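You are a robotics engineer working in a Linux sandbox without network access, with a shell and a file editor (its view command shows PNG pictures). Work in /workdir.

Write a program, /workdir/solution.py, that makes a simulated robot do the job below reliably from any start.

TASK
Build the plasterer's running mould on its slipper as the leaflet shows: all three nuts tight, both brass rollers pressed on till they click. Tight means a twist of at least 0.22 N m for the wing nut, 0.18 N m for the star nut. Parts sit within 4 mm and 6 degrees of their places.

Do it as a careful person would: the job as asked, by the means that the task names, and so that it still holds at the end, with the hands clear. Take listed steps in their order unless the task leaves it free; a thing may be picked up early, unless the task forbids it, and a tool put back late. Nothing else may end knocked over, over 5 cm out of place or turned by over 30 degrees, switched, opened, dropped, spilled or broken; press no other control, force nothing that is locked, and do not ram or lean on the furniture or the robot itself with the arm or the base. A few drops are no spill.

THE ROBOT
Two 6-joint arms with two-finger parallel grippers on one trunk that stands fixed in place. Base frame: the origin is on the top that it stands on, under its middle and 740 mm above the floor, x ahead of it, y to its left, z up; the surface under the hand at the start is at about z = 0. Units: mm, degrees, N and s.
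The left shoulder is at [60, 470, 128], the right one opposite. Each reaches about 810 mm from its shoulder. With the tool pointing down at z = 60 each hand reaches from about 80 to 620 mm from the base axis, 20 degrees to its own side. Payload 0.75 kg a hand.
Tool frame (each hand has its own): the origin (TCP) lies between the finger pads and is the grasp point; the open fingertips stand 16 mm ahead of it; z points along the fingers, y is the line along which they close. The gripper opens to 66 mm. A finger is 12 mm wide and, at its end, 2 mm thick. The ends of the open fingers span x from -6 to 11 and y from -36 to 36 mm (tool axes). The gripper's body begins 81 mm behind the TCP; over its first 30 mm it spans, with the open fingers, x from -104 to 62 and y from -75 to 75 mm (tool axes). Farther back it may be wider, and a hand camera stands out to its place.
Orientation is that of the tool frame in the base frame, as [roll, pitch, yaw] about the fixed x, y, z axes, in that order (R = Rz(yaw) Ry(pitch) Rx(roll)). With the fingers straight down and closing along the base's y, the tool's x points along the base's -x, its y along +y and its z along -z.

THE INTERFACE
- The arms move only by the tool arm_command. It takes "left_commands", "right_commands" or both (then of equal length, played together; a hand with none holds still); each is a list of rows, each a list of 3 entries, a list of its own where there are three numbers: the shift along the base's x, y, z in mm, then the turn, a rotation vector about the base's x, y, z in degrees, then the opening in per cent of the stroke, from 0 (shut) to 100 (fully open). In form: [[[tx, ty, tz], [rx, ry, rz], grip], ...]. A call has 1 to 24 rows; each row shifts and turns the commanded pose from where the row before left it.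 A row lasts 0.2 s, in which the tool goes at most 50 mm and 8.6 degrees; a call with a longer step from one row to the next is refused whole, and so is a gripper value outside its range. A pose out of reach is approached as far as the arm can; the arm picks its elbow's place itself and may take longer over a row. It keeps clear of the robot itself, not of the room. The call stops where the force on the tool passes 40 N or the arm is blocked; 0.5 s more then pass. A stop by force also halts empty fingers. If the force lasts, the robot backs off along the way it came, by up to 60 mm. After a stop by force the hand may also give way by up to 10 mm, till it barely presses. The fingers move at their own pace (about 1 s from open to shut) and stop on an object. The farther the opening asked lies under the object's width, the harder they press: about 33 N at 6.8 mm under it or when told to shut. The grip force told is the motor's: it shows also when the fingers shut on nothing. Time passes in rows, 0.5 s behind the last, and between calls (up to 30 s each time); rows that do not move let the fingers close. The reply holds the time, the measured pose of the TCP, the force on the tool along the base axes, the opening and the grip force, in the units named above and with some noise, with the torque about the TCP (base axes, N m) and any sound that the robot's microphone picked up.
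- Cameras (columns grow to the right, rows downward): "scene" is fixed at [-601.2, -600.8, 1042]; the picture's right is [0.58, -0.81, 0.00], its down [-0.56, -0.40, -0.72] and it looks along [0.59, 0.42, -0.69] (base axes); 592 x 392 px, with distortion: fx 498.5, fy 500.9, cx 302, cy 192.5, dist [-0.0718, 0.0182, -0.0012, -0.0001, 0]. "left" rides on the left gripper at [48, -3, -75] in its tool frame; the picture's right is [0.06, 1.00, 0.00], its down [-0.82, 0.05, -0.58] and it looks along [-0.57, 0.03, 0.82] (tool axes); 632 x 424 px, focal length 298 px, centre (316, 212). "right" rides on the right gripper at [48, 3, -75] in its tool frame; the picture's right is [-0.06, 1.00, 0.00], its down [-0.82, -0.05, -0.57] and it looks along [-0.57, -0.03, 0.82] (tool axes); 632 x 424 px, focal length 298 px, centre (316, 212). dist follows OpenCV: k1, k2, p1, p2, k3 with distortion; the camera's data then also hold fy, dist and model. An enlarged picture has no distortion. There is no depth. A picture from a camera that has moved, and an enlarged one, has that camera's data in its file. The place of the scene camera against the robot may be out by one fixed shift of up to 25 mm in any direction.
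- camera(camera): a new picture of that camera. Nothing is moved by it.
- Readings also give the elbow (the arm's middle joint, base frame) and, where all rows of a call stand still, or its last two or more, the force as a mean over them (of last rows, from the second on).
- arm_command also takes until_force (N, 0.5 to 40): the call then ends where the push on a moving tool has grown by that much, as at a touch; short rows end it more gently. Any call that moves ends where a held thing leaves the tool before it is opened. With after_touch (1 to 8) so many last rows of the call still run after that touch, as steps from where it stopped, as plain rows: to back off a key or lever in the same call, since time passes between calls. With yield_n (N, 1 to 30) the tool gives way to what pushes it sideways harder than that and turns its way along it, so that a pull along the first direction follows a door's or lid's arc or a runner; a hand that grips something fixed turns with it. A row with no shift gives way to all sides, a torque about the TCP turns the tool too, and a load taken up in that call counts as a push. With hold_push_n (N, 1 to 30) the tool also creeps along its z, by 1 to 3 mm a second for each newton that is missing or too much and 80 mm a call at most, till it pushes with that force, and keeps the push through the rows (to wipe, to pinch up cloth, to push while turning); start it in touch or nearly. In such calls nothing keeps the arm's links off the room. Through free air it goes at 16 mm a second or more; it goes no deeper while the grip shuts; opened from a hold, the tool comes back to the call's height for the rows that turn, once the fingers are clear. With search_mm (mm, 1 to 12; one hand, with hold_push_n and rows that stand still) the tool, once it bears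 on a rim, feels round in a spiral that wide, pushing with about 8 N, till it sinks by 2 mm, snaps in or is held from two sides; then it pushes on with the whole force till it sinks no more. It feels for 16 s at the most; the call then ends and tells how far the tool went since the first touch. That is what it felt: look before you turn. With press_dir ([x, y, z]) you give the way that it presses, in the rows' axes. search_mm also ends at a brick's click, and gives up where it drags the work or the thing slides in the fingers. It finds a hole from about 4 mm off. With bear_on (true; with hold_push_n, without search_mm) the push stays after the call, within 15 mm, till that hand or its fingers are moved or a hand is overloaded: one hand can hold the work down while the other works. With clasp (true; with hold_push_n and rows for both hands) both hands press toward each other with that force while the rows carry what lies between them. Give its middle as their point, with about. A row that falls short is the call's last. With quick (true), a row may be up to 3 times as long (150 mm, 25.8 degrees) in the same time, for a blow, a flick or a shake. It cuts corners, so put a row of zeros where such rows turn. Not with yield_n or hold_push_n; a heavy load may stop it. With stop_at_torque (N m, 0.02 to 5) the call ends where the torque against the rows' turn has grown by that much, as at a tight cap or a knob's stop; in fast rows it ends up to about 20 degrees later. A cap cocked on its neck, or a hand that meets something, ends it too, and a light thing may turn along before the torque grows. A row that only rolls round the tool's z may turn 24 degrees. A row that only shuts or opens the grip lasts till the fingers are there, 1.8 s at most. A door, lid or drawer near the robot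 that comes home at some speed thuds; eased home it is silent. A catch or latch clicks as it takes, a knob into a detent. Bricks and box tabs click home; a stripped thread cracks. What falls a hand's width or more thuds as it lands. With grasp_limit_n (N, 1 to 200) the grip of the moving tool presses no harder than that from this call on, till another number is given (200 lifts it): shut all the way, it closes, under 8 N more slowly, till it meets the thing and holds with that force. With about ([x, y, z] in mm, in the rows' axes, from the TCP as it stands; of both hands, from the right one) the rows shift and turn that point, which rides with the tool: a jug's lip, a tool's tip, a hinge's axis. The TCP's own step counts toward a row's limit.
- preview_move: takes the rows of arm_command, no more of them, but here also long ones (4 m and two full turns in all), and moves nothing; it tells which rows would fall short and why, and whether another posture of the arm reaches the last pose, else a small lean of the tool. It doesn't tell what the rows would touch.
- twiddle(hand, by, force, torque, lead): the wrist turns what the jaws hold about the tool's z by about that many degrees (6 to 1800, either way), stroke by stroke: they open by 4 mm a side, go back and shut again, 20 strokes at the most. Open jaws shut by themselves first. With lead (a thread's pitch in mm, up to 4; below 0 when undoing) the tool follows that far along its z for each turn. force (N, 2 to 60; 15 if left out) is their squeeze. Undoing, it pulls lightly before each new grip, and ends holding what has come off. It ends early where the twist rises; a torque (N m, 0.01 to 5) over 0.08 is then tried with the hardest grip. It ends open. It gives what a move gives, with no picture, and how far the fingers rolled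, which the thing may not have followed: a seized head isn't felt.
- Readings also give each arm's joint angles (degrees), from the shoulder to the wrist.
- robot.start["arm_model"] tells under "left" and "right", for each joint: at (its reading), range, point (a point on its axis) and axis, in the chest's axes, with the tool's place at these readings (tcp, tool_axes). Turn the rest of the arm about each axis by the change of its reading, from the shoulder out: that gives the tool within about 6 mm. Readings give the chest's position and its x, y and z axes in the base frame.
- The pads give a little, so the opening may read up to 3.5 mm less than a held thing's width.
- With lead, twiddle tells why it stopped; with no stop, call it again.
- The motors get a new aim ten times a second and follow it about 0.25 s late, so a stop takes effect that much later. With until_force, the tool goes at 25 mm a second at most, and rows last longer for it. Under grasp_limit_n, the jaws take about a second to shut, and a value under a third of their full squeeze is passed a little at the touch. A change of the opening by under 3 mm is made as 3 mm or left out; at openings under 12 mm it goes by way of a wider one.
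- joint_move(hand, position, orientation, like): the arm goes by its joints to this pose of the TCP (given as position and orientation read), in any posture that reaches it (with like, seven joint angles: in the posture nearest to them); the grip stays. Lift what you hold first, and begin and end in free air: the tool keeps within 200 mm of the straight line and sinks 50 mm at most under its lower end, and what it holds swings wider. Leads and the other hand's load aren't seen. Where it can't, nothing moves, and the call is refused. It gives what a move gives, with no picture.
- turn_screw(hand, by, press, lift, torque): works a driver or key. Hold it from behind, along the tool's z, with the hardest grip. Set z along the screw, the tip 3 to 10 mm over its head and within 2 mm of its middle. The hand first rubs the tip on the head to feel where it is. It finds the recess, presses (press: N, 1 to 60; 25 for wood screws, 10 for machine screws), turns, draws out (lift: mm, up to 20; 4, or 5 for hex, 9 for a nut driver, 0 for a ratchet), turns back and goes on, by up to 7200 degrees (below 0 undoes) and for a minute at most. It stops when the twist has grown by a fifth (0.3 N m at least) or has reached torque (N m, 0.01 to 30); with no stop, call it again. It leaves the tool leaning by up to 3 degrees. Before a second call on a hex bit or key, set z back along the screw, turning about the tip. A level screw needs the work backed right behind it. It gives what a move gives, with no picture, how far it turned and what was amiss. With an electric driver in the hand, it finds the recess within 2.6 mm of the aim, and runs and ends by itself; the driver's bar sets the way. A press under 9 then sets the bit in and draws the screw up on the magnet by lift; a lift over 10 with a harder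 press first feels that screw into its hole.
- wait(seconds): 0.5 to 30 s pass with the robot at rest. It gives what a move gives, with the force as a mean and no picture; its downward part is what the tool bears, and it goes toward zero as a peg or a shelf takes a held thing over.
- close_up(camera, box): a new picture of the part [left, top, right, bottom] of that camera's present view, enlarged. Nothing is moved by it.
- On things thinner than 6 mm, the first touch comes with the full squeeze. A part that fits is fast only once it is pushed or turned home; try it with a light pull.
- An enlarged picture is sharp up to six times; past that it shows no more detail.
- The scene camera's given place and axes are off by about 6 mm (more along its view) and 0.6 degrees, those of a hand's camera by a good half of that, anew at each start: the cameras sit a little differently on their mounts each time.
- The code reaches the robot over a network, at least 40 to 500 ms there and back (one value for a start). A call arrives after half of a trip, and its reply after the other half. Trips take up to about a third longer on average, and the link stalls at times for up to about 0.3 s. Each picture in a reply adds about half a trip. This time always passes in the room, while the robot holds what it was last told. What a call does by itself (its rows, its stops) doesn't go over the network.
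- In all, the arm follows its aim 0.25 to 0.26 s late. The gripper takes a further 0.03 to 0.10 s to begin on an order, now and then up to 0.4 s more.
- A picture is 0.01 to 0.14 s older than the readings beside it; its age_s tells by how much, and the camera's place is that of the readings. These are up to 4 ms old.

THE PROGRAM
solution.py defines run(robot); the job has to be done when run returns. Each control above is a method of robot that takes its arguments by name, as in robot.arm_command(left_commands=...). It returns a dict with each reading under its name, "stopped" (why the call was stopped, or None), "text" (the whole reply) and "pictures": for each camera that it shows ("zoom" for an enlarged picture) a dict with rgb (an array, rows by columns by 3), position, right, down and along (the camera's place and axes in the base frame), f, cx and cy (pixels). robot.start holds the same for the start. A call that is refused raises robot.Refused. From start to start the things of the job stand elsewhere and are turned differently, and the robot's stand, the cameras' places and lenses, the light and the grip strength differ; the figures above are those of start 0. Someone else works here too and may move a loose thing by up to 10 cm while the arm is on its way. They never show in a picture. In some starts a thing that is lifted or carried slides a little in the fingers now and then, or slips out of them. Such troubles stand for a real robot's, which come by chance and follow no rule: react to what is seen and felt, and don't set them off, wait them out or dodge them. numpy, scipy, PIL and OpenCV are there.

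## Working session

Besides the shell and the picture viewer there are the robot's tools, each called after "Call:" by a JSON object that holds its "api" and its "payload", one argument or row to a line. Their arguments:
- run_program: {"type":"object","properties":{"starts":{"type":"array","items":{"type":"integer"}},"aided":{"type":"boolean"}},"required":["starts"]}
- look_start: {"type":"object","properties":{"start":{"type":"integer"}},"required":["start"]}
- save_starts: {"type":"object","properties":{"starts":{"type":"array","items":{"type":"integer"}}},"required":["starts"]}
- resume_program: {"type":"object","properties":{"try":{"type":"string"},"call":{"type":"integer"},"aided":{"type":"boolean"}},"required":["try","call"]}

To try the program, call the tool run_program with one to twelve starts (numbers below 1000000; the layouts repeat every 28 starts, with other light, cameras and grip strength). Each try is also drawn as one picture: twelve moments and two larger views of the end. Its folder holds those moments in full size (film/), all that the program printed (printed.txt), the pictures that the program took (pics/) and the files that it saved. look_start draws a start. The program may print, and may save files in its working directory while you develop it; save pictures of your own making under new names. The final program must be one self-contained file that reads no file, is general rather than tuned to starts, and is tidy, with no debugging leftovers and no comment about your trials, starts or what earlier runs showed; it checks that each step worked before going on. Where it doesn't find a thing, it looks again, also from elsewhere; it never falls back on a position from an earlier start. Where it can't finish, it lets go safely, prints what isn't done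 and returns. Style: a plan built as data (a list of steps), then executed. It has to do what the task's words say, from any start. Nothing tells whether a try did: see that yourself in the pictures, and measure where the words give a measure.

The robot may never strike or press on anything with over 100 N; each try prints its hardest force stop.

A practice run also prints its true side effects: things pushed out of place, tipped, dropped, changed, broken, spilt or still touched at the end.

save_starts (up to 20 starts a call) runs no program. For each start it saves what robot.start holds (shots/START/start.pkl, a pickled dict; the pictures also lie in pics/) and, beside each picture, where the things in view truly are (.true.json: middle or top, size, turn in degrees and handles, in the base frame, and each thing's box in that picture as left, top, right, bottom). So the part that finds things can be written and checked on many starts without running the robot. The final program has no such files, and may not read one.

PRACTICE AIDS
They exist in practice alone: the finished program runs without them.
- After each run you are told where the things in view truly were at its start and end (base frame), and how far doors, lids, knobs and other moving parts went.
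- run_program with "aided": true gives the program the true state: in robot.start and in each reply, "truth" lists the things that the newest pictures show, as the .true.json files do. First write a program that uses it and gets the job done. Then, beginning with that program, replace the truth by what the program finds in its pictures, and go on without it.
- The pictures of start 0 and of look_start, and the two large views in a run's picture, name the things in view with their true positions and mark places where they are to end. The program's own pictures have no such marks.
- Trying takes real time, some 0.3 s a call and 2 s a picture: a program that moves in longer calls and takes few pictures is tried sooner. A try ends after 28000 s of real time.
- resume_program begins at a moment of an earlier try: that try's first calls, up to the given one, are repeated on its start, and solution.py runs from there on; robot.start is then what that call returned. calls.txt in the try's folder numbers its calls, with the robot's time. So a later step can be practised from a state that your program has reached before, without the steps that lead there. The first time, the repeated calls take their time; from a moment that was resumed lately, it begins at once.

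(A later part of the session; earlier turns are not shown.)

```bash
cd /workdir && cat src/c_sight.py src/d_belief.py
```

```text
# ---------------------------------------------------------------- seeing

class Picture:
    """A picture with its lens. The camera's axes are right, down and along."""

    def __init__(self, data):
        self.rgb = np.ascontiguousarray(data["rgb"])
        self.f = float(data["f"])
        self.centre = np.array([data["cx"], data["cy"]], float) - 0.5
        self.size = np.array(self.rgb.shape[1::-1])
        axes = Rotation.from_matrix(np.array([data["right"], data["down"], data["along"]]).T).as_matrix()
        self.told = pose(data["position"], axes)
        self.smooth = cv2.GaussianBlur(self.rgb.astype(np.float32), (0, 0), 0.6)

    def project(self, camera, points):
        p = at(inv(camera), points)
        return self.centre + self.f * p[..., :2] / np.maximum(p[..., 2:], 1.0), p[..., 2]

    def rays(self, camera, pixels):
        """Base-frame rays, each one unit deep."""
        d = (np.asarray(pixels, float) - self.centre) / self.f
        return np.concatenate([d, np.ones_like(d[..., :1])], -1) @ camera[:3, :3].T

    def on_level(self, camera, pixels, z):
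        rays = self.rays(camera, pixels)
        return camera[:3, 3] + rays * ((z - camera[2, 3]) / np.minimum(rays[..., 2:], -1e-3))

    def holds(self, pixels, margin=0):
        return ((pixels >= margin) & (pixels <= self.size - 1 - margin)).all(-1)


def sample(image, pixels):
    pixels = pixels.astype(np.float32)
    return cv2.remap(image, pixels[..., 0], pixels[..., 1], cv2.INTER_LINEAR, borderMode=cv2.BORDER_REPLICATE)


def cast(bodies, eye, rays):
    """What each ray meets first among (solids, pose) bodies: depth, body, stuff and face normal."""
    depth = np.full(len(rays), np.inf)
    which = np.full(len(rays), -1)
    stuff = np.full(len(rays), BENCH)
    normal = np.tile(Z, (len(rays), 1))
    for k, (solids, T) in enumerate(bodies):
        local, start = rays @ T[:3, :3], at(inv(T), eye)
        directions = unit(local)
        for solid in solids if len(rays) else ():
            away = solid.middle - start
            slack = away @ away - solid.radius ** 2
            near = np.flatnonzero(directions @ away > np.sqrt(slack)) if slack > 0 else np.arange(len(rays))
            if len(near):
                t, face = solid.hit(start, local[near])
                first = t < depth[near] - 1e-4
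                near = near[first]
                depth[near], which[near], stuff[near] = t[first], k, solid.stuff
                normal[near] = solid.normals[face[first]] @ T[:3, :3].T
    return depth, which, stuff, normal


class Outline:
    """Points on the edges that a body should show among others, with the stuffs on their near and far sides."""

    def __init__(self, picture, camera, body, others, spacing=4.0):
        eye, found, (solids, T) = camera[:3, 3], [np.zeros((0, 6))], body
        start = at(inv(T), eye)
        for solid in solids:
            front = (solid.normals @ start > solid.offsets)[solid.faces]
            shown = (front[:, 0] != front[:, 1]) | (front[:, 0] & solid.creased)
            edges = np.flatnonzero(front[:, 0] & (solid.faces[:, 0] < 2) if solid.sharp == LIDS else shown)
            if solid.sharp == BLUNT or not len(edges):
                continue
            ends = at(T, solid.corners)[solid.ends[edges]]
            pixels, depth = picture.project(camera, ends)
            length = np.minimum(np.linalg.norm(pixels[:, 1] - pixels[:, 0], axis=1), 1500) * (depth.max(1) > 15)
            counts = np.diff(np.r_[0, np.floor(np.cumsum(length) / spacing + 0.5)]).astype(int)
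            e = np.repeat(np.arange(len(edges)), counts)
            share = (np.arange(len(e)) - np.repeat(np.cumsum(counts) - counts, counts) + 0.5) / counts[e]
            along = ends[e, 1] - ends[e, 0]
            found.append(np.c_[ends[e, 0] + share[:, None] * along, unit(along)])
        found = np.vstack(found)
        found = found[at(inv(camera), found[:, :3])[:, 2] > 15]
        found = found[picture.holds(picture.project(camera, found[:, :3])[0], 4)]
        points, n = found[:, :3], len(found)
        pixels, depth = picture.project(camera, points)
        tangent = unit(picture.project(camera, points + 0.1 * found[:, 3:6])[0] - pixels)
        across = tangent[:, ::-1] * (1, -1)
        probes = pixels + np.array([0, -0.7, 0.7, -2.5, 2.5, -5, 5])[:, None, None] * across
        far, _, stuff, normal = (a.reshape(7, n, *a.shape[1:]) for a in
                                 cast([body] + others, eye, picture.rays(camera, probes.reshape(-1, 2))))
        plain = (stuff[1] == stuff[3]) & (stuff[2] == stuff[4])
        same = (stuff[1] == stuff[2]) & (((normal[1] * normal[2]).sum(1) > 0.6) | np.isin(stuff[1], (BLACK, BRASS, ROBOT)))
        keep = (far[0] > depth - 0.6) & plain & ~same & ((stuff != ROBOT).all(0) | (solids[0].stuff == ROBOT))
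        swap = (far[2] < far[1])[keep, None]
        self.points, self.pixels, self.depth = points[keep], pixels[keep], depth[keep]
        self.across = np.where(swap, -across[keep], across[keep])
        self.stuff = np.where(swap, stuff[2:0:-1, keep].T, stuff[1:3, keep].T)


# Typical log(red / green), log(blue / green) and log brightness of each stuff.
TINTS = np.array([[0.17, -0.38, 5.1], [0.52, -0.43, 4.5], [0.3, -0.4, 4.9], [0.03, -0.05, 4.8], [0.03, -0.05, 4.5],
                  [-0.2, -0.22, 4.5], [0.35, -1.1, 4.7], [0.05, -0.03, 3.4], [0.2, -0.2, 3.2], [0.05, -0.1, 2.8],
                  [0.04, -0.1, 5.3]])
SURE_SHADE = np.isin(np.arange(len(TINTS)), (BLACK, HOLE, ROBOT))


def tints(rgb):
    logs = np.log(rgb + 8.0)
    return np.stack([logs[..., 0] - logs[..., 1], logs[..., 2] - logs[..., 1], np.log(rgb.mean(-1) + 12.0)], -1)


def edge_merit(near, far, stuff):
    """How well the tints on both sides of an edge (points by trials by 3) suit the stuffs there; 0 to 1.
    A thing's own tint with its shadow beyond suits as well."""
    change, expected = far - near, TINTS[stuff[:, 1]] - TINTS[stuff[:, 0]]
    shaded = SURE_SHADE[stuff].any(1)
    colour = expected[:, :2] * ~shaded[:, None]
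    size = np.linalg.norm(colour, axis=1)
    hue = (change[..., :2] * unit(colour)[:, None]).sum(-1) / np.clip(0.36 * size, 0.07, 0.2)[:, None]
    shade = np.where(shaded[:, None], change[..., 2] * np.sign(expected[:, 2:]) / 0.6, np.abs(change[..., 2]) / 0.3)
    share = np.where(size > 0.12, 0.65, 0.0)[:, None]
    likeness = np.exp(-((near[..., :2] - TINTS[stuff[:, :1], :2]) ** 2).sum(-1) / 0.06) * ~shaded[:, None]
    shadow = likeness * np.tanh(-change[..., 2] / 0.4)
    return np.maximum(share * np.tanh(hue) + (1 - share) * np.tanh(shade), shadow.clip(0))


def edge_profiles(picture, outline, reach):
    """Merit and steepness at half-pixel steps across each outline point."""
    steps = np.arange(-2 * reach - 5, 2 * reach + 6) / 2
    spots = outline.pixels[:, None] + steps[None, :, None] * outline.across[:, None]
    along = (outline.across[:, ::-1] * (1, -1))[:, None]
    rgb = sum(sample(picture.smooth, spots + k * along) for k in (-1.2, 0, 1.2)) / 3
    tint, colour = tints(rgb), rgb - rgb.mean(2, keepdims=True)
    near, far = np.dstack([tint[:, :-10, :2], tint[:, 2:-8, 2]]), np.dstack([tint[:, 10:, :2], tint[:, 8:-2, 2]])
    slopes = np.dstack([rgb[:, 6:-4] - rgb[:, 4:-6], colour[:, 8:-2] - colour[:, 2:-8]])
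    return steps[5:-5], edge_merit(near, far, outline.stuff) * picture.holds(spots[:, 5:-5], 1), np.linalg.norm(slopes, axis=2)


def find_edges(picture, outline, reach):
    """How far across each outline point its edge lies, in pixels, and how clear that edge is."""
    steps, merit, steep = edge_profiles(picture, outline, reach)
    peak = (steep[:, 1:-1] >= steep[:, :-2]) & (steep[:, 1:-1] > steep[:, 2:])
    rating = merit[:, 1:-1] * peak * np.tanh(steep[:, 1:-1] / 12) * (steep[:, 1:-1] / steep.max(1, keepdims=True).clip(1)) ** 0.3
    best = (rating * (1 - 0.4 * (steps[1:-1] / reach) ** 2)).argmax(1)
    rows = np.arange(len(best))
    a, b, c = (steep[rows, best + k] for k in range(3))
    return steps[best + 1] + 0.25 * (a - c) / np.minimum(a - 2 * b + c, -1e-6).clip(None, -np.abs(a - c) / 2), rating[rows, best]


def pixel_rows(picture, camera, points):
    """How each point's column and row change with each base-frame twist of its body."""
    p = at(inv(camera), points)
    g = (np.eye(3)[:2] - (p[:, :2] / p[:, 2:])[:, :, None] * Z) * (picture.f / p[:, 2, None, None]) @ camera[:3, :3].T
    return np.concatenate([g, np.cross(points[:, None], g)], 2)


def edge_rows(picture, camera, points, across):
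    return np.einsum("ni,nij->nj", across, pixel_rows(picture, camera, points))


def seek(picture, outline, spread, rng, tries=1500):
    """The best match of an outline whose pixels move by spread @ z, for z of unit variance: an annealed search."""
    chosen = rng.permutation(len(outline.pixels))[:220]
    pixels, across, stuff = outline.pixels[chosen, None], outline.across[chosen, None], outline.stuff[chosen]
    _, sizes, ways = np.linalg.svd(spread[chosen].reshape(2 * len(chosen), -1), full_matrices=False)
    sizes = sizes / np.sqrt(len(chosen))
    ways, sizes = ways[sizes > 0.3][:9], sizes[sizes > 0.3][:9]
    if not len(sizes):
        return np.zeros(spread.shape[2])
    basis = spread[chosen] @ ways.T
    z = rng.normal(size=(2 * tries, len(sizes))) * 1.15
    z[0] = 0
    gaps = np.geomspace(max(sizes[0] / 3.5, 2.0), 1.3, 6)
    for gap in gaps:
        tint = tints(cv2.GaussianBlur(picture.smooth, (0, 0), 0.45 * gap))
        spots = pixels + (basis @ z.T).transpose(0, 2, 1)
        merit = edge_merit(sample(tint, spots - gap * across), sample(tint, spots + gap * across), stuff)
        score = np.where(picture.holds(spots), merit, 0.3).mean(0) - 0.004 * (z ** 2).sum(1)
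        best = z[np.argsort(-score)[:tries // 25]]
        jitter = np.minimum(0.8 * gap / sizes, 0.7) * rng.uniform(0.15, 1, (tries, 1))
        z = np.vstack([best, best[rng.integers(len(best), size=tries)] + rng.normal(size=(tries, len(sizes))) * jitter])
    return best[0] @ ways


Match = namedtuple("Match", "step weight quality count")


def match(picture, camera, body, others, spread, rng):
    """Fit a body to a picture's edges, by a step from its pose that has the covariance spread beforehand.
    Gives that step, the information that the edges hold about it, and the share of them that was seen."""
    solids, T = body
    step, root, prior = np.zeros(6), np.linalg.cholesky(spread), np.linalg.inv(spread)

    def outline(spacing):
        return Outline(picture, camera, (solids, T @ nudge(step)), others, spacing)

    edges = outline(6.0)
    if len(edges.points) < 8:
        return None
    scale = picture.f / np.median(edges.depth)
    spacing = np.clip(len(edges.points) / 40, 2.5, 12)
    for share in (1.0, 0.3):
        swing = pixel_rows(picture, camera, edges.points) @ twists(T @ nudge(step)) @ root * share
        if len(swing) >= 8 and np.sqrt((swing ** 2).sum((1, 2)).mean()) > 2.0:
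            step = step + share * root @ seek(picture, edges, swing, rng)
            edges = outline(spacing)
    blur = np.hypot(0.45, 0.12 * scale)
    for reach in (7, 5, 4, 3.5):
        edges = outline(spacing)
        if len(edges.points) < 12:
            return None
        offsets, clear = find_edges(picture, edges, int(np.ceil(reach * blur)))
        rows = edge_rows(picture, camera, edges.points, edges.across) @ twists(T @ nudge(step))
        change = np.zeros(6)
        for width in (0.7 * reach, 0.5 * reach, 0.4 * reach):
            misses = (offsets - rows @ change) / blur
            weights = clear / (1 + (misses / width) ** 2) ** 2 / blur ** 2 * min(1, 40 / len(rows))
            weight = rows.T @ (rows * weights[:, None])
            change = np.linalg.solve(weight + prior, rows.T @ (weights * offsets) - prior @ step)
        step = step + change
    telling = np.where(edges.stuff[:, 0] == edges.stuff[:, 1], 0.3, 1.0)
    return Match(step, weight, float(np.average((clear > 0.25) & (np.abs(misses) < 2), weights=telling)), telling.sum())


# ---------------------------------------------------------------- what is known

class Belief:
    """One Gaussian estimate of the arms' errors, the cameras' mounts and the things' poses."""

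    def __init__(self):
        self.cov, self.members = np.zeros((0, 0)), []

    def enrol(self, member, spreads):
        self.members.append(member)
        self.cov = block_diag(self.cov, np.diag(np.square(spreads)))
        return slice(len(self.cov) - len(spreads), len(self.cov))

    def between(self, body, frame):
        """How the unknowns move a body against a frame, as steps in the body's own axes."""
        return np.linalg.solve(twists(body.pose), body.rows() - (0 if frame is None else frame.rows()))

    def spread(self, body, frame, play=(0.12, 0.12, 0.12, 0.06, 0.06, 0.06)):
        rows = self.between(body, frame)
        return rows @ self.cov @ rows.T + np.diag(np.square(play))

    def learn(self, body, frame, spread, step, weight):
        """Take in that the body stands that step off against the frame."""
        lever = self.cov @ self.between(body, frame).T
        change = lever @ np.linalg.solve(spread, step)
        self.cov -= lever @ np.linalg.solve(np.eye(6) + weight @ spread, weight) @ lever.T
        self.cov = (self.cov + self.cov.T) / 2
        for member in self.members:
            member.correct(change[member.slots])


class Body:
    """Solids that rest on the bench (no parent), on another body or in a hand."""

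    def __init__(self, belief, name, solids):
        self.belief, self.name, self.solids = belief, name, solids
        self.parent, self.local, self.known = None, np.eye(4), False
        self.slots = belief.enrol(self, np.zeros(6))

    @property
    def pose(self):
        return self.local if self.parent is None else self.parent.pose @ self.local

    @property
    def shape(self):
        return self.solids, self.pose

    def rows(self):
        rows = np.zeros((6, len(self.belief.cov))) if self.parent is None else self.parent.rows()
        rows[:, self.slots] += twists(self.pose)
        return rows

    def correct(self, step):
        self.local = self.local @ nudge(step)

    def put(self, parent, T, spreads, frame=None):
        """Start afresh from this pose, unsure by the spreads along and about a frame's axes."""
        self.parent, self.known = parent, True
        self.local = T if parent is None else inv(parent.pose) @ T
        self.belief.cov[self.slots] = self.belief.cov[:, self.slots] = 0
        self.loosen(spreads, frame)

    def loosen(self, spreads, frame=None):
        root = np.diag(np.array(spreads, float))
        if frame is not None:
            root = np.linalg.solve(twists(self.pose), twists(frame) @ root)
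        self.belief.cov[self.slots, self.slots] += root @ root.T
```

```bash
cd /workdir && cat src/e_arm.py
```

```text
# ---------------------------------------------------------------- an arm

OPEN = 66.1
JOINT_ERROR = (1.0, 1.0, 1.0, 2.5, 2.5, 2.5)
BASE_ERROR = (4.0, 3.0, 1.5)
DRIFT = np.array([0.8, 0.8, 0.8, 0.2, 0.2, 0.2])
STIFFNESS = np.array([43.0, 265.0, 227.0, 10.4, 37.0, 10.4])
MOUNT_ERROR = (3.5, 3.5, 3.5, 0.35, 0.35, 0.35)
HAND_SKIN, LINK_SKIN = skin(HAND, 12), skin(LINK, 24)
FINGER_SKIN = np.vstack([skin(finger_shape(8)[0::4], 4.5), skin(finger_shape(8), 10)])


def finger_skin(opening):
    return FINGER_SKIN + np.outer(np.sign(FINGER_SKIN[:, 1]), Y) * (opening - 8) / 2


def give(q):
    """How far each joint's aim lies off its reading by gravity, and how much more either way by friction."""
    forearm = np.sin(np.radians(q[1] + q[2]))
    sag = -np.array([0, 0.97 * np.sin(np.radians(q[1] + 31)) + 0.33 * forearm, 0.39 * forearm, 0, 0, 0])
    return sag, np.array([0.16, 0.11 + 0.64 * abs(sag[1]), 0.48, 0.13, 0.19, 0.14])


def reading(reply, side):
    axes = Rotation.from_euler("xyz", reply[side + "_orientation"], degrees=True).as_matrix()
    return pose(reply[side + "_position"], axes)


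class Arm:
    """An arm: where it truly is for its readings, and how to get it somewhere in spite of its friction."""

    def __init__(self, cell, side):
        self.cell, self.side, self.belief = cell, side, cell.belief
        self.sign = 1 if side == "left" else -1
        self.shoulder = np.array([60.0, 470.0 * self.sign, 128.0])
        self.errors = np.zeros(15)
        self.slots = self.belief.enrol(self, np.r_[JOINT_ERROR, BASE_ERROR, DRIFT])
        start = cell.robot.start
        self.read = reading(start, side)
        self.q = inverse(self.shoulder, self.read)
        self.aim = inverse(self.shoulder, pose(self.read[:3, 3] + 5 * Z, downward(0)))
        self.doubt = np.full(6, 0.05)
        self.opening = self.grip = OPEN
        self.load, self.short = None, False
        self.fingers = Body(self.belief, "fingers", finger_shape(OPEN))
        self.fingers.put(self, self.pose, np.zeros(6))
        self.view = Picture(start["pictures"][side])
        self.mount = inv(self.read) @ self.view.told
        self.camera = Body(self.belief, "camera", [])
        self.camera.put(self, self.pose @ self.mount, MOUNT_ERROR)

    def chain(self, q):
        T, points, axes = forward(self.shoulder + self.errors[6:9], q + self.errors[:6])
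        return T @ nudge(self.errors[9:]), points, axes

    @property
    def pose(self):
        return self.chain(self.q)[0]

    def joints(self, T):
        """The readings at which the tool truly has this pose."""
        return inverse(self.shoulder + self.errors[6:9], T @ inv(nudge(self.errors[9:]))) - self.errors[:6]

    def rows(self):
        T, points, axes = self.chain(self.q)
        rows = np.zeros((6, len(self.belief.cov)))
        rows[:, self.slots] = np.c_[np.radians(np.c_[np.cross(points, axes), axes].T), np.eye(6)[:, :3], twists(T)]
        return rows

    def correct(self, step):
        self.errors += step

    def links(self, q):
        """The poses of the tool, the forearm and the upper arm."""
        T, points, axes = self.chain(q)
        poses = [T]
        for a, b in ((points[2], points[3]), (points[1], points[2])):
            poses.append(pose(a, np.c_[unit(b - a), axes[1], np.cross(unit(b - a), axes[1])]))
        return poses

    def spare(self, q, opening):
        """How far the hand stays outside the zone that the robot keeps clear round its own shoulder."""
        T = forward(self.shoulder, q)[0]
        if norm(T[:2, 3] - self.shoulder[:2]) > 330:
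            return 100.0
        points = at(T, np.vstack([finger_skin(opening), HAND_SKIN]))
        out = np.linalg.norm(points[:, :2] - self.shoulder[:2], axis=1)
        return float(np.hypot(out, 1.33 * (points[:, 2] - 47).clip(0)).min() - 109)

    def shapes(self):
        tool, forearm, upper = self.links(self.q)
        return [(self.fingers.solids, tool), (HAND, tool), (LINK, forearm), (LINK, upper)]

    def note(self, read, opening=None):
        """Take a new reading. What was learnt of the error near the last pose fades with the way gone."""
        step = step_of(inv(self.read) @ read)
        keep = np.exp(-norm(step[:3]) / 500 - norm(step[3:]) / 150)
        drift = slice(self.slots.stop - 6, self.slots.stop)
        self.errors[9:] *= keep
        self.belief.cov[drift] *= keep
        self.belief.cov[:, drift] *= keep
        self.belief.cov[drift, drift] += np.diag(DRIFT ** 2 * (1 - keep ** 2))
        self.read, self.q = read, inverse(self.shoulder, read)
        if opening is not None and opening != self.opening:
            self.opening, self.fingers.solids = opening, finger_shape(opening)

    def snap(self, box=None):
        robot = self.cell.robot
        reply = robot.camera(camera=self.side) if box is None else robot.close_up(camera=self.side, box=box)
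        picture = Picture(reply["pictures"][self.side if box is None else "zoom"])
        self.note(picture.told @ inv(self.mount))
        return picture

    def send(self, rows, **options):
        """Play (shift, turn) rows at the present grip; gives the last reply."""
        share = float(np.clip(100 * self.grip / OPEN, 0, 100))
        rows = [[[float(v) for v in shift], [float(v) for v in spin], share] for shift, spin in rows]
        for first in range(0, len(rows), 24):
            reply = self.cell.call("arm_command", **{self.side + "_commands": rows[first:first + 24]}, **options)
            if reply["stopped"]:
                break
        self.short = "out of reach" in reply["text"]
        for arm in self.cell.arms if reply["stopped"] else [self] * self.short:
            arm.aim, arm.doubt = arm.q + give(arm.q)[0] * (not reply["stopped"]), np.full(6, 0.5)
        return reply

    def pause(self, rows=1, **options):
        return self.send([(np.zeros(3), np.zeros(3))] * rows, **options)

    def set_grip(self, width, **options):
        self.grip = width
        return self.pause(**options)

    def strain(self, force, point):
        """The degrees by which each joint's aim has to lead for a force at a point of the tool's frame."""
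        T, points, axes = self.chain(self.q)
        return np.degrees(np.cross(axes, at(T, point) - points) @ force / 1000 / STIFFNESS)

    def follow(self, path, pace=30.0, free=True, push=np.zeros(6), **options):
        """Go through joint readings, leading each joint by its sag, its friction and a push.
        A free move shows where the robot's aim really lies."""
        last, aims, way = self.q, [self.aim], np.zeros(6)
        for q in path:
            going = np.abs(q - last) > 0.05
            way = np.where(going, np.sign(q - last), way)
            last = np.where(going, q, last)
            sag, play = give(q)
            aims.append(q + sag + way * (play - 0.04) + push)
        poses = [forward(self.shoulder, aims[0])[0]]
        for a, b in zip(aims, aims[1:]):
            count = int(np.abs(b - a).max() > 0.005)
            new = []
            while count:
                new = [forward(self.shoulder, a + (b - a) * k / count)[0] for k in range(1, count + 1)]
                steps = np.array([step_of(inv(A) @ B) for A, B in zip(poses[-1:] + new, new)])
                excess = max(np.linalg.norm(steps[:, :3], axis=1).max() / pace, np.linalg.norm(steps[:, 3:], axis=1).max() / 8.3)
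                if excess <= 1:
                    break
                count = int(count * excess) + 1
            poses += new
        self.aim = aims[-1]
        before = poses[max(len(poses) - 2, 0)]
        easing = (0.55, 0.87) if norm(before[:3, 3] - poses[-1][:3, 3]) > 14 else ()
        poses = (poses[:-1] or poses) + [blend(before, poses[-1], share) for share in easing] + poses[-1:]
        reply = self.send([(B[:3, 3] - A[:3, 3], turn_of(B[:3, :3] @ A[:3, :3].T)) for A, B in zip(poses, poses[1:])], **options)
        self.doubt += 0.001 + 0.0003 * np.abs(aims[-1] - aims[0]).max()
        if free and not reply["stopped"] and not self.short:
            miss = self.q - path[-1]
            gain = self.doubt / (self.doubt + 0.035) * ((way != 0) | (np.abs(miss) > 0.15))
            self.aim = self.aim + gain * np.clip(miss, -2, 2)
            self.doubt = self.doubt * (1 - gain) + 0.1 * miss ** 2 * (np.abs(miss) > 0.5)
        return reply

    def bear(self, force, point=(3.15, 0, 15.5)):
        """Push with a force from where the hand stands; with none, it stands easy."""
        lead = self.strain(np.array(force, float), point)
        lead += np.clip(4 * lead, -1, 1) * give(self.q)[1]
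        return self.follow([self.q], free=False, push=lead)

    def roll(self, by, rate=23.0, **options):
        """Turn the hand round its own axis by the last joint alone."""
        count, axis = int(abs(by) / rate) + 1, forward(self.shoulder, self.aim)[0][:3, 2]
        self.aim = self.aim + np.eye(6)[5] * by
        return self.send([(np.zeros(3), axis * by / count)] * count, **options)

    def straight(self, T, spacing=8.0):
        """Joint readings along the straight way to a pose."""
        start = self.pose
        step = step_of(inv(start) @ T)
        count = int(max(norm(step[:3]) / spacing, norm(step[3:]) / 6)) + 1
        return [np.clip(self.joints(blend(start, T, k / count)), JOINT_LOW, JOINT_HIGH) for k in range(1, count + 1)]

    def line(self, T, pace=12.0, **options):
        return self.follow(self.straight(T, 0.8 * pace), pace + 8, **options)

    def settle(self, T, within=0.8, point=(0, 0, 8), tries=8):
        """Ease a point of the tool's frame to where the pose has it; tells whether it got there."""
        for left in range(tries, -1, -1):
            miss = at(T, point) - at(self.pose, point)
            if norm(miss * (1, 1, 0.6)) < within and norm(turn_of(T[:3, :3] @ self.pose[:3, :3].T)) < 0.5 + within:
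                return True
            if left:
                self.line(T)
        return False
```

```bash
cd /workdir && cat src/f_cell.py
```

```text
# ---------------------------------------------------------------- the work cell

class Trouble(Exception):
    """A step didn't go as planned."""


SHAPES = {"slipper": slipper_shape(), "stock": stock_shape(), "template": template_shape(), "brace": brace_shape(),
          "washer": washer_shape(), "wing nut": wing_shape(), "star nut": star_shape(), "roller": roller_shape(),
          "tray": tray_shape(), "socket": socket_shape(), "hanger": hanger_shape(), "leaflet": leaflet_shape()}
SKINS = {kind: skin(solids, 7) for kind, solids in SHAPES.items() if kind != "leaflet"}
PAIRED = ("brace", "washer", "wing nut", "roller")
SIZE_ERROR = 0.4
TRUNK = (trunk_shape(), np.eye(4))


class Cell:
    """The robot among the things: looking at them, and moving between them without touching any."""

    def __init__(self, robot):
        self.robot, self.belief, self.rng = robot, Belief(), np.random.default_rng(0)
        self.left, self.right = self.arms = Arm(self, "left"), Arm(self, "right")
        self.things = [Body(self.belief, kind, solids) for kind, solids in SHAPES.items()
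                       for _ in range(2 if kind in PAIRED else 1)]
        for arm in self.arms:
            self.fit(arm.view, arm, arm.fingers)

    def all(self, kind):
        return [thing for thing in self.things if thing.name == kind]

    def one(self, kind):
        return self.all(kind)[0]

    def other(self, arm):
        return self.right if arm is self.left else self.left

    def call(self, control, **arguments):
        reply = getattr(self.robot, control)(**arguments)
        for arm in self.arms:
            arm.note(reading(reply, arm.side), reply[arm.side + "_opening"])
        return reply

    def around(self, arm, *skip):
        """The shapes of all that is in an arm's way."""
        return ([thing.shape for thing in self.things if thing.known and thing not in skip]
                + self.other(arm).shapes() + [TRUNK])

    def landmarks(self, thing):
        """The larger things near a thing, which show where a camera is."""
        return [body for body in self.things if body.name in ("slipper", "tray", "stock", "brace")
                and body is not thing and body.known and not isinstance(body.parent, Arm)
                and norm(body.pose[:3, 3] - thing.pose[:3, 3]) < 200]

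    # ---- looking

    def measure(self, picture, arm, thing, slack=np.zeros(6)):
        others = self.around(arm, thing) + ([] if thing is arm.fingers else [arm.fingers.shape])
        sight = at(inv(thing.pose), arm.camera.pose[:3, 3]) * SIZE_ERROR / np.ptp(SKINS.get(thing.name, [0, 400]), axis=0).max()
        spread = self.belief.spread(thing, arm.camera) + np.diag(np.square(slack))
        spread[:3, :3] += np.outer(sight, sight)
        return match(picture, arm.camera.pose, thing.shape, others, spread, self.rng), spread

    def fit(self, picture, arm, thing, slack=None):
        """Learn a thing's pose from a picture. True if it is seen, False if it is missed, None if it is out of sight.
        With a slack it is also looked for that much farther off."""
        found, spread = self.measure(picture, arm, thing)
        if found is None or found.count < 15:
            return None
        surprise = found.step @ np.linalg.solve(spread, found.step)
        good = found.quality >= 0.6 and surprise < min(6 + found.count / 8, 20)
        if slack is not None and (not good or found.quality < 0.8):
            wider, wide = self.measure(picture, arm, thing, np.array(slack, float))
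            if wider is not None and wider.count >= 15 and wider.quality >= max(0.6, found.quality + 0.12 * good):
                thing.loosen(slack)
                found, spread, good = wider, wide, True
        if good:
            self.belief.learn(thing, arm.camera, spread, found.step, found.weight)
        return good

    def frame(self, arm, points):
        """The box of a hand camera's view round some points; None where enlarging would gain little."""
        p = at(inv(arm.camera.pose), points)
        size = arm.view.size.astype(float)
        pixels = arm.view.project(arm.camera.pose, points)[0]
        share = max((np.ptp(pixels, axis=0) / size).max() * 1.25, arm.view.f / np.median(p[:, 2]) / 5.5, 1 / 6)
        if share > 0.8 or p[:, 2].min() < 20:
            return None
        middle = np.clip((pixels.min(0) + pixels.max(0)) / 2, size * share / 2, size * (1 - share / 2))
        return [int(v) for v in np.r_[middle - size * share / 2, middle + size * share / 2]]

    def look(self, arm, things, points=None, slacks={}):
        """Take a picture, enlarged round the points if given, and fit the things in it in turn."""
        picture = arm.snap(None if points is None else self.frame(arm, points))
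        return {thing: self.fit(picture, arm, thing, slacks.get(thing)) for thing in things if thing.known}

    # ---- keeping clear

    def room(self, arm, path, obstacles, opening=None, load=None, within=25.0, floor=0.0):
        """The least gaps that an arm keeps along joint readings: that of fingers and load, and that of the rest."""
        opening = arm.opening if opening is None else opening
        tips = np.vstack([finger_skin(opening)] + ([] if load is None else [load]))
        poses = [arm.links(q) for q in path]
        groups = (np.vstack([at(p[0], tips) for p in poses]),
                  np.vstack([at(p[0], HAND_SKIN) for p in poses] + [at(p[1], LINK_SKIN) for p in poses]))
        fingers, rest = (min(gaps(points, obstacles, within).min(), points[:, 2].min() - floor) for points in groups)
        return np.array([fingers, min(rest, 9 + min(arm.spare(q, opening) for q in path))])

    def sweep(self, arm, a, b):
        count = int(np.abs((b - a) * (9, 9, 6, 5, 5, 2)).sum() / 14) + 2
        return np.linspace(a, b, count)

    def raised(self, arm, q):
        """Ways of getting higher from a posture: straight up, or by the shoulder alone."""
        T, ways = arm.chain(q)[0], [(0.0, q)]
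        for rise in (25, 50, 80, 115, 155, 200, 260):
            up = arm.joints(moved(T, Z * rise))
            if joint_room(up) > -0.1 and np.abs(up - q).max() < 75:
                ways.append((rise, up))
            swung = q - np.eye(6)[1] * np.degrees(rise / max(norm(T[:2, 3] - arm.shoulder[:2]), 200))
            if joint_room(swung) > -0.1:
                ways.append((1.3 * rise + 10, swung))
        return ways

    def route(self, arm, goal):
        """Joint readings that lead to the goal clear of everything, as low as can be; None if there are none."""
        obstacles = self.around(arm, arm.load)
        load = None if arm.load is None else at(arm.load.local, SKINS[arm.load.name])
        start = np.clip(arm.q, JOINT_LOW, JOINT_HIGH)
        wanted = np.array([14.0, 16.0])
        ends = [np.minimum(self.room(arm, [q], obstacles, load=load) - 1.5, wanted) for q in (start, goal)]
        known = {}

        def clear(a, b, least):
            key = (a.tobytes(), b.tobytes(), least.tobytes())
            if key not in known:
                steps = self.sweep(arm, a, b)
                known[key] = all((self.room(arm, steps[k::4], obstacles, load=load, within=16) >= least).all()
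                                 for k in (2, 0, 1, 3) if len(steps) > k)
            return known[key]

        pairs = sorted(((ra + rb, a, b) for ra, a in self.raised(arm, start) for rb, b in self.raised(arm, goal)),
                       key=lambda pair: pair[0])
        for margin in (wanted, 0.4 * wanted):
            for rise, a, b in pairs:
                least = np.minimum(margin, np.minimum(ends[0] if a is start else margin, ends[1] if b is goal else margin))
                if norm((b - a) * (9, 9, 6, 5, 5, 2)) > 90:
                    least = np.maximum(least, 0.6 * margin)
                if clear(start, a, np.minimum(ends[0], margin)) and clear(b, goal, np.minimum(ends[1], margin)) and clear(a, b, least):
                    return [a, b, goal]
        for _ in range(150):
            _, a, b = pairs[self.rng.integers(len(pairs))]
            via = np.clip((a + b) / 2 + self.rng.normal(size=6) * (15, 15, 20, 25, 25, 25) - (0, 12, 0, 0, 0, 0), JOINT_LOW, JOINT_HIGH)
            least = np.minimum(0.5 * wanted, np.minimum(*ends))
            if all(clear(p, q, least) for p, q in ((start, a), (b, goal), (a, via), (via, b))):
                return [a, via, b, goal]
        return None

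    def travel(self, arm, T):
        goal = np.clip(arm.joints(T), JOINT_LOW, JOINT_HIGH)
        path = self.route(arm, goal)
        if path is None and not self.parked(self.other(arm)):
            self.park(self.other(arm))
            path = self.route(arm, goal)
        if path is None:
            raise Trouble("the %s arm has no clear way" % arm.side)
        reply = arm.follow(path)
        if reply["stopped"] or norm(arm.pose[:3, 3] - T[:3, 3]) > 25:
            raise Trouble("the %s arm was held up on its way: %s" % (arm.side, reply["stopped"]))

    def home(self, arm):
        return pose((330, 400 * arm.sign, 260), downward(-30 * arm.sign))

    def parked(self, arm):
        return norm(arm.pose[:3, 3] - self.home(arm)[:3, 3]) < 40

    def park(self, arm):
        if not self.parked(arm):
            path = self.route(arm, arm.joints(self.home(arm)))
            if path is None:
                raise Trouble("the %s arm can't get out of the way" % arm.side)
            arm.follow(path)

    def reaches(self, arm, T):
        """Whether the robot itself finds a pose clear of its own body, with a little to spare."""
        q = arm.joints(T)
        if arm.spare(q, arm.opening) > 18:
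            return True
        sag, play = give(q)
        aim = q + sag + play * np.sign(q - arm.joints(moved(T, Z * 5)))
        poses = [forward(arm.shoulder, a)[0] for a in np.linspace(arm.aim, aim, 5)]
        poses[-1] = moved(poses[-1], unit((arm.shoulder - poses[-1][:3, 3]) * (1, 1, 0)) * 1.5)
        rows = [[[float(v) for v in B[:3, 3] - A[:3, 3]], [float(v) for v in turn_of(B[:3, :3] @ A[:3, :3].T)], 100.0]
                for A, B in zip(poses, poses[1:])]
        return "4" not in self.robot.preview_move(**{arm.side + "_commands": rows})["text"].split("(")[0]

    def viewpoints(self, arm, points, distance, slopes=(25, 40, 55, 70, 85), liking=lambda ray: 0.0):
        """Tool poses from which a hand's camera sees some points, the best first."""
        points = np.atleast_2d(points)
        middle, obstacles, rated = points.mean(0), self.around(arm, arm.load), []
        for heading in range(0, 360, 15):
            for slope in slopes:
                ray = turn(Z * heading) @ turn(Y * slope) @ X
                for far in (distance, 1.3 * distance):
                    for axes, cost in ((downward(heading, slope - 55), 0.0), (downward(heading + 180, 125 - slope), 0.3)):
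                        T = pose(middle - far * ray - axes @ arm.camera.local[:3, 3], axes)
                        q = arm.joints(T)
                        if joint_room(q) > 1 and q[2] > 30 and T[2, 3] > 35:
                            cost += far / distance + np.abs(q - arm.q).max() / 300 + abs(q[3]) / 150 - liking(ray)
                            rated.append((cost, len(rated), T, q))
        best = []
        for cost, _, T, q in sorted(rated)[:90]:
            eye = at(T, arm.camera.local[:3, 3])
            depth = cast(obstacles + [(arm.fingers.solids, T)], eye, unit(points - eye))[0]
            hidden = (depth < np.linalg.norm(points - eye, axis=1) - 14).mean()
            if hidden < 0.7 and self.room(arm, [q], obstacles).min() >= 20:
                best.append((cost + 4 * hidden, len(best), T))
            if len(best) >= 12:
                break
        return [T for _, _, T in sorted(best)]

    def go_and_see(self, arm, points, distance, **wishes):
        for T in self.viewpoints(arm, points, distance, **wishes)[:4]:
            if self.route(arm, arm.joints(T)) is not None and self.reaches(arm, T):
                self.travel(arm, T)
                arm.pause(2)
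                return True
        return False
```

```bash
cd /workdir && cat src/g_hands.py; cat devhooks.py; cat exp2.py
```

```text
# ---------------------------------------------------------------- grips

Grip = namedtuple("Grip", "pose width cost")
Move = namedtuple("Move", "cost grip goal opening")
PADS = np.array([3.15, 0.0, 10.5])


def pinch(point, heading, lean):
    """The tool's pose with the ends of its pads on both sides of a point."""
    axes = downward(heading, lean)
    return pose(point - axes @ PADS, axes)


def grips(point, width, headings, leans, cost=0.0):
    return [Grip(pinch(np.array(point, float), heading, lean), width, cost + (lean / 35) ** 2)
            for heading in headings for lean in leans]


def low_grips(above, width, headings, leans, cost=0.0):
    """Grips whose lowest corner stays that far above the thing's foot."""
    return [grip for lean in leans for grip in grips(
        Z * (above + 5 * np.sqrt(2) * np.cos(np.radians(abs(lean) - 45))), width, headings, [lean], cost)]


ALL_ROUND, LEANS = range(0, 360, 10), range(-56, 57, 4)
GRIPS = {
    "slipper": grips((41.7, 0, 17), 32.6, (90, 270), range(-12, 13, 6)),
    "stock": grips((14, 0, 106), 18, (0, 180), range(-28, 29, 7)),
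    "template": grips((-42.5, -10.75, 137), 2.5, (0, 180), range(-28, 29, 7)),
    "brace": grips((0, 23, 54), 15.8, (90, 270), range(-42, 43, 7)),
    "washer": low_grips(0.4, 21.5, ALL_ROUND, LEANS),
    "wing nut": [grip for off in range(-30, 31, 10) for grip in low_grips(2.0, 15, (90 + off, 270 + off), LEANS, (off / 25) ** 2)]
    + grips((0, 0, 16), 41, (0, 180), LEANS, 0.5),
    "star nut": [grip for off in range(-20, 31, 10) for grip in grips((0, 0, 22.5), 31, range(off, 360 + off, 60), LEANS, abs(off) / 30)],
    "roller": low_grips(4.0, 24, ALL_ROUND, LEANS),
}


def lowest(kind, T):
    return float(at(T, SKINS[kind])[:, 2].min())


def above(bodies, level):
    """Bodies without the solids that end at that level or below."""
    kept = [([solid for solid in solids if at(T, solid.corners)[:, 2].max() > level + 2], T) for solids, T in bodies]
    return [body for body in kept if body[0]]


def cached(function):
    """Remembers a function of a tool pose and further plain values."""
    known = {}

    def lookup(T, *rest):
        key = (tuple(np.round(T[:3].ravel() * 20).astype(int)), rest)
        if key not in known:
            known[key] = function(T, *rest)
        return known[key]
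    return lookup


# ---------------------------------------------------------------- taking and putting

class Hands:
    """Taking things and putting them somewhere."""

    def __init__(self, cell):
        self.cell = cell

    @staticmethod
    def strain(arm, T):
        """How ill a tool pose suits an arm; infinite where it is out of reach."""
        q = arm.joints(T)
        if joint_room(q) < 1.0 or joint_room(arm.joints(moved(T, Z * 30))) < 0.3:
            return np.inf
        return 1.0 / joint_room(q) + 0.3 * (q[3] / 60) ** 2 + (max(50 - q[2], 0) / 30) ** 2 + 0.2 * (q[5] / 170) ** 2

    def crowding(self, arm, T, opening, obstacles, level):
        """How narrow it is for the hand to go straight down to a pose over a support; infinite if it can't."""
        if at(T, finger_skin(opening))[:, 2].min() < level - 0.3 or at(T, HAND_SKIN)[:, 2].min() < level + 9:
            return np.inf
        path = [arm.joints(moved(T, Z * rise)) for rise in (0, 6, 15, 30)]
        fingers, rest = self.cell.room(arm, path, obstacles, opening, within=16, floor=-16)
        return 3 / fingers + 12 / rest if fingers > 0.7 and rest > 4 else np.inf

    def moves(self, arm, thing, start, goals, suits=None, later=()):
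        """The ways for an arm to take a thing from a pose to one of the goals, the best first."""
        obstacles = [body.shape for body in self.cell.things if body.known and body is not thing] + [TRUNK, *later]
        levels = lowest(thing.name, start), max(lowest(thing.name, goals[0]), goals[0][2, 3])
        blocks = [above(obstacles, level) for level in levels]

        @cached
        def ending(T, width):
            cost = self.strain(arm, T) if suits is None or suits(T) else np.inf
            return cost + self.crowding(arm, T, width + 8, blocks[1], levels[1]) if cost < np.inf else cost

        rated = sorted((grip.cost + self.strain(arm, start @ grip.pose), k) for k, grip in enumerate(GRIPS[thing.name]))
        found, bound = [], np.inf
        for cost, k in rated:
            if cost + 2.1 >= bound:
                break
            grip, best = GRIPS[thing.name][k], (np.inf, OPEN)
            for slack in (5, 9, 14):
                opening = min(grip.width + slack, OPEN)
                crowding = self.crowding(arm, start @ grip.pose, opening, blocks[0], levels[0])
                if crowding == np.inf:
                    break
                best = min(best, (cost + 5 / slack + crowding, opening))
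            if best[0] + 0.9 < bound:
                more, n = min((ending(goal @ grip.pose, grip.width), n) for n, goal in enumerate(goals))
                if more < np.inf:
                    found.append(Move(best[0] + more, grip, goals[n], best[1]))
                    tight = min(arm.spare(arm.joints(T @ grip.pose), best[1]) for T in (start, goals[n])) < 12
                    bound = min(bound, found[-1].cost + 3 * tight)
        return sorted(found, key=lambda move: move.cost)

    def choose(self, arm, thing, start, goals, suits=None, later=()):
        """The best of those ways that the robot's own check passes too; None if there is none."""
        needed = -np.inf
        for move in self.moves(arm, thing, start, goals, suits, later):
            T = start @ move.grip.pose
            spare = arm.spare(arm.joints(T), move.opening)
            if spare > needed:
                if spare <= 18 and arm.load is None:
                    arm.set_grip(move.opening)
                if self.cell.reaches(arm, T):
                    return move
                needed = spare + 1
        return None

    def watch(self, arm, thing, *others):
        """Look at a thing, first in the whole view with all round it and then enlarged."""
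        cell = self.cell
        slacks = {thing: (3, 3, 0.3, 0.3, 0.3, 4) if thing.parent is not arm else (2, 2, 2, 5, 5, 5)}
        seen = cell.look(arm, [*others, thing], slacks=slacks)[thing]
        points = at(thing.pose, SKINS[thing.name])
        if cell.frame(arm, points) is not None:
            seen = cell.look(arm, [thing], points, slacks)[thing]
        return seen

    def take(self, arm, thing, move):
        cell, grip = self.cell, move.grip
        top = at(thing.pose, SKINS[thing.name])[:, 2].max()
        hover = Z * max(top + 14 - at(thing.pose @ grip.pose, PADS)[2], 25)
        arm.set_grip(move.opening)
        cell.travel(arm, moved(thing.pose @ grip.pose, hover))
        arm.pause()
        if not self.watch(arm, thing, *cell.landmarks(thing)):
            raise Trouble("the %s isn't where it was" % thing.name)
        arm.settle(moved(thing.pose @ grip.pose, hover - Z * 4), 1.5)
        arm.line(moved(thing.pose @ grip.pose, Z * 4))
        cell.look(arm, [thing], at(thing.pose, SKINS[thing.name]))
        arm.settle(moved(thing.pose @ grip.pose, Z * 2), 1.0, tries=3)
        arm.line(thing.pose @ grip.pose, free=False)
        off = step_of(inv(arm.pose) @ thing.pose @ grip.pose)
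        arm.set_grip(0)
        if not -4.5 < arm.opening - grip.width < 3.5:
            raise Trouble("the fingers missed the %s" % thing.name)
        held = arm.pose @ nudge(off * (1, 0, 1, 0, 1, 0)) @ inv(grip.pose)
        thing.put(arm, held, (1.2, 0.6, 1.2, 1.5, 3, 2), arm.pose @ pose(PADS))
        arm.load = thing

    def lift(self, arm, height):
        arm.line(moved(arm.pose, Z * height))

    def tool_for(self, arm, T):
        """The tool's pose that brings its load to this pose."""
        return T @ inv(arm.load.local)

    def let_go(self, arm, parent, T, spreads):
        """Open the fingers, note the load as resting in that pose, and rise clear of it."""
        thing = arm.load
        arm.set_grip(min(arm.opening + 9, OPEN))
        thing.put(parent, T, spreads)
        arm.load = None
        tips = at(arm.pose, finger_skin(arm.opening))[:, 2].min()
        self.lift(arm, max(at(T, SKINS[thing.name])[:, 2].max() + 16 - tips, 20))

    def lower(self, arm, goal, entry):
        """Let the load down in short, light steps; gives how far above the goal it stopped."""
        thing = arm.load
        for step in (4, 4, 6, 7, 7, 7, 7, 7):
            before = thing.pose[2, 3] - goal[2, 3]
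            arm.line(self.tool_for(arm, moved(goal, Z * max(min(before, entry) - step, -1.5))), 6, free=False)
            off = thing.pose[:3, 3] - goal[:3, 3]
            log('   lower', step_of(inv(goal) @ thing.pose))
            if off[2] < 0.7 or before - off[2] < 1.0:
                break
        return off[2]

    def sighting(self, arm, T, target):
        """A tool pose near this one from which the hand's camera sees some points past its load."""
        cell, thing = self.cell, arm.load
        obstacles, load = cell.around(arm, thing), at(thing.local, SKINS[thing.name])
        rated = []
        for heading in range(0, 360, 30):
            for far in (0, 12, 24):
                near = moved(T, turn(Z * heading) @ X * far)
                eye, q = at(near, arm.camera.local[:3, 3]), arm.joints(near)
                depth = cast(obstacles + [(arm.fingers.solids, near), (thing.solids, near @ thing.local)], eye, unit(target - eye))[0]
                hidden = (depth < np.linalg.norm(target - eye, axis=1) - 6).mean()
                if joint_room(q) > 0.5:
                    rated.append((hidden + far / 100, len(rated), near, q))
        for _, _, near, q in sorted(rated):
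            if cell.room(arm, [q], obstacles, load=load).min() > 7:
                return near
        return T

    def seat(self, arm, goal, entry, mouth):
        """Bring the load over its place and let it down."""
        cell, thing = self.cell, arm.load
        slipper = cell.one("slipper")
        near = [slipper] + [body for body in cell.things if body.parent is slipper and norm(body.pose[:3, 3] - goal()[:3, 3]) < 130]
        ring = np.array(mouth) + Z * entry + [(x, y, 0) for x in (-7, 0, 7) for y in (-7, 0, 7)]
        cell.travel(arm, self.sighting(arm, self.tool_for(arm, moved(goal(), Z * (entry + 15))), at(goal(), ring)))
        arm.pause()
        cell.look(arm, near + [thing])
        cell.look(arm, near + [thing], np.vstack([at(thing.pose, SKINS[thing.name]), at(goal(), ring)]))
        arm.line(self.tool_for(arm, moved(goal(), Z * (entry + 7))))
        for attempt in range(3):
            cell.look(arm, [thing] + near, np.vstack([at(thing.pose, SKINS[thing.name]), at(goal(), ring)]))
            arm.settle(self.tool_for(arm, moved(goal(), Z * (entry + 3))), 0.6, at(thing.local, mouth))
            log('   aligned', step_of(inv(goal()) @ thing.pose))
            height = self.lower(arm, goal(), entry)
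            if height < entry - 3 or thing.name.endswith('nut'):
                return height
            arm.line(self.tool_for(arm, moved(goal(), Z * (entry + 5))))
            thing.loosen((0.5, 0.5, 0.5, 1, 1, 0.5))
        raise Trouble("the %s doesn't go on" % thing.name)


# ================================================================ development only
import pickle, time, sys, os, traceback
from PIL import Image
np.set_printoptions(precision=2, suppress=True, linewidth=200)
LOGF = open('log.txt', 'w')
STATE = dict(calls=0, pic=0, time=0.0, truth=None, fits=[])
def log(*a):
    print('[%d %.0fs]' % (STATE['calls'], STATE['time']), *a, file=LOGF, flush=True)
class Counted:
    def __init__(s, r): s.r = r; s.start = r.start; s.Refused = r.Refused
    def __getattr__(s, n):
        f = getattr(s.r, n)
        def g(**k):
            STATE['calls'] += 1
            t0 = time.time(); r = f(**k); STATE['in_' + n] = STATE.get('in_' + n, 0) + time.time() - t0; STATE['time'] = r.get('time', STATE['time'])
            if r.get('truth'): STATE['truth'] = r['truth']
            if r.get('pictures'): STATE['pic'] = STATE['calls']; STATE['raw'] = list(r['pictures'].values())[0]
            extra = {a: b for a, b in k.items() if 'commands' not in a}
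            if n not in ('camera', 'close_up', 'preview_move'):
                lines = [l for l in r['text'].split('\n') if l and not l.startswith(('left_', 'right_', 'left joints', 'right joints', 'time', 'chest', 'truth', 'stops so far', 'stopped in'))]
                if r['stopped'] or lines or (extra and n != 'wait'): log(n, extra, 'stopped:', r['stopped'], ' | '.join(lines)[:400])
            if n == 'preview_move' and 'short' in r['text']: log('preview', r['text'][:60])
            return r
        return g
_measure = Cell.measure
def measure(self, picture, arm, thing, *a):
    found, spread = _measure(self, picture, arm, thing, *a)
    if found is not None:
        log('  fit', STATE['pic'], arm.side, thing.name, 'q %.2f n %d' % (found.quality, found.count), 'step', found.step, 'sd', np.sqrt(np.diag(spread)))
        others = self.around(arm, thing) + ([] if thing is arm.fingers else [arm.fingers.shape])
        T = thing.pose @ nudge(found.step)
        o = Outline(picture, arm.camera.pose, (thing.solids, T), others, 5)
        os.makedirs('ov', exist_ok=True)
        if not hasattr(picture, 'ov'): picture.ov = picture.rgb.copy()
        if len(o.points):
            off, w = find_edges(picture, o, 3)
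            for p, a, b in zip(o.pixels, off, w):
                cv2.circle(picture.ov, tuple(int(v) for v in np.round(p * 8)), 7, (0, 255, 255) if b > .25 and abs(a) < 1.2 else (255, 0, 255), -1, cv2.LINE_AA, 3)
        Image.fromarray(picture.ov).save('ov/%04d_%s.jpg' % (STATE['pic'], arm.side), quality=88)
        STATE['fits'].append(dict(pic=STATE['pic'], side=arm.side, kind=thing.name, T=T, cam=arm.camera.pose, q=found.quality, opening=arm.opening, tool=arm.pose,
                                  others=[(t.name, t.pose) for t in self.things if t.known and t is not thing], arm2=(self.other(arm).opening, self.other(arm).links(self.other(arm).q))))
    return found, spread
Cell.measure = measure
_follow = Arm.follow
def follow(self, path, pace=30.0, free=True, **o):
    q0, a0, sag = self.q.copy(), self.aim.copy(), self.doubt.copy()
    r = _follow(self, path, pace, free, **o)
    STATE.setdefault('moves', []).append(dict(call=STATE['calls'], side=self.side, q0=q0, a0=a0, sag=sag, path=np.array(path), aim=self.aim.copy(), q=self.q.copy(), free=free, load=self.load and self.load.name, stopped=r['stopped'], force=r[self.side + '_force']))
    return r
Arm.follow = follow
def from_truth(cell, truth):
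    used = []
    def place(kind, T, sd=(3, 3, .1, .05, .05, 1.5)):
        t = [t for t in cell.all(kind) if t not in used][0]; used.append(t); t.put(None, T, sd)
    place('tray', flat(40, -300), (1, 1, .1, .05, .05, .3)); place('socket', flat(215, 195), (1, 1, .1, .05, .05, .3)); place('hanger', flat(175, 315), (1, 1, .1, .05, .05, .3))
    place('stock', flat(215, 195, 22), (1, 1, .5, .5, .3, .5)); place('template', flat(175, 315, 14), (1, 1, .5, .5, .5, 1))
    for t in truth:
        n = t['name']; x, y, z = t['centre']; h = t['yaw'] + 90
        for kind in ('slipper', 'brace', 'roller', 'leaflet'):
            if kind in n: place(kind, flat(x, y, 0, h), (1, 1, .1, .05, .05, .7))
        if 'star' in n: place('star nut', flat(x, y, 0, h), (1, 1, .1, .05, .05, 3))
        if 'wing' in n: place('wing nut', flat(x, y, 8, h), (1, 1, .1, .05, .05, 2))
        if 'washer' in n:
            peg = np.array([12, -260 if y > -300 else -340]); d = unit(np.r_[peg - (x, y), 0.])
            place('washer', pose((x, y, z - .5), turn(np.cross(d, Z) * t['tilt'])) @ pose((0, 0, -2.5)), (1, 1, .5, .05 + t['tilt'] / 8, .05 + t['tilt'] / 8, .1))
def checkpoint(obj, name):
    cell = obj if isinstance(obj, Cell) else obj.cell
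    r = cell.robot; cell.robot = None
    pickle.dump((obj, STATE['calls']), open('ck_%04d.pkl' % STATE['calls'], 'wb')); cell.robot = r
    log('CHECKPOINT', name)
def restore(robot, path):
    obj, STATE['calls'] = pickle.load(open(path, 'rb'))
    cell = obj if isinstance(obj, Cell) else obj.cell
    cell.robot = robot
    for t in cell.things: t.solids = SHAPES[t.name]
    for a in cell.arms: a.fingers.solids = finger_shape(a.opening)
    return obj
def finish():
    log({k: round(v) for k, v in STATE.items() if k.startswith('in_')}, 'cpu', round(time.process_time()))
    pickle.dump(STATE['fits'], open('fits.pkl', 'wb')); pickle.dump(STATE.get('moves'), open('moves.pkl', 'wb'))
_m = sys.modules['devmod'] = type(sys)('devmod')
for _k, _v in list(globals().items()):
    if isinstance(_v, type) and _v.__module__ == __name__: _v.__module__ = 'devmod'; setattr(_m, _k, _v)
def show(c,A,name,pts=None):
    p=A.snap(None if pts is None else c.frame(A,pts)); Image.fromarray(p.rgb).save('v_%04d_%s.jpg'%(STATE['calls'],name))
def run(robot):
    robot=Counted(robot);t0=time.time()
    c=restore(robot,'/workdir/runs/024_start2/ck_0296.pkl');L,R=c.arms;H=Hands(c)
    S,K=c.one('slipper'),c.one('stock');A=R
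    try:
        t=c.all('wing nut')[0]
        def tool(head):
            return pose(at(S.pose,(42,-107,t.local[2,3]+20.5)),S.pose[:3,:3]@downward(head))
        def head(): return heading_of(t.local)+90-24
        def back():
            A.set_grip(52);start=95-(95-head())%180;A.roll(A.joints(tool(start))[5]-A.q[5]);c.look(A,[S,t],at(t.pose,SKINS[t.name]));log('nut',step_of(t.local)[:3],heading_of(t.local),'S',S.pose[:2,3])
            A.settle(tool(head()+180*round((start-head())/180)),1.,tries=3);A.bear(0*Z);A.set_grip(0);log('grip',A.opening,'q6',A.q[5])
        back();A.bear(-4*Z);q0=A.q.copy();h0=heading_of(t.local)
        for k in range(40):
            A.roll(4);r=A.pause(2);log('%.2f lag %.2f'%(A.q[5]-q0[5],A.aim[5]-A.q[5]),'tq',r['right_torque'],A.opening,r['right_force'],r['left_force'])
            if k%3==2:
                t.put(S,t.pose,(.2,.2,.2,.1,.1,6));S.loosen((1,1,0,0,0,1));c.look(A,[S,t],at(t.pose,SKINS[t.name]));log('   nut',heading_of(t.local)-h0,'S',step_of(S.pose))
            if A.q[5]>168 or r['right_torque'][2]>1.2 or 'crack' in r['text']: break
    except Exception: log(traceback.format_exc())
    finish();print('real',time.time()-t0)
```

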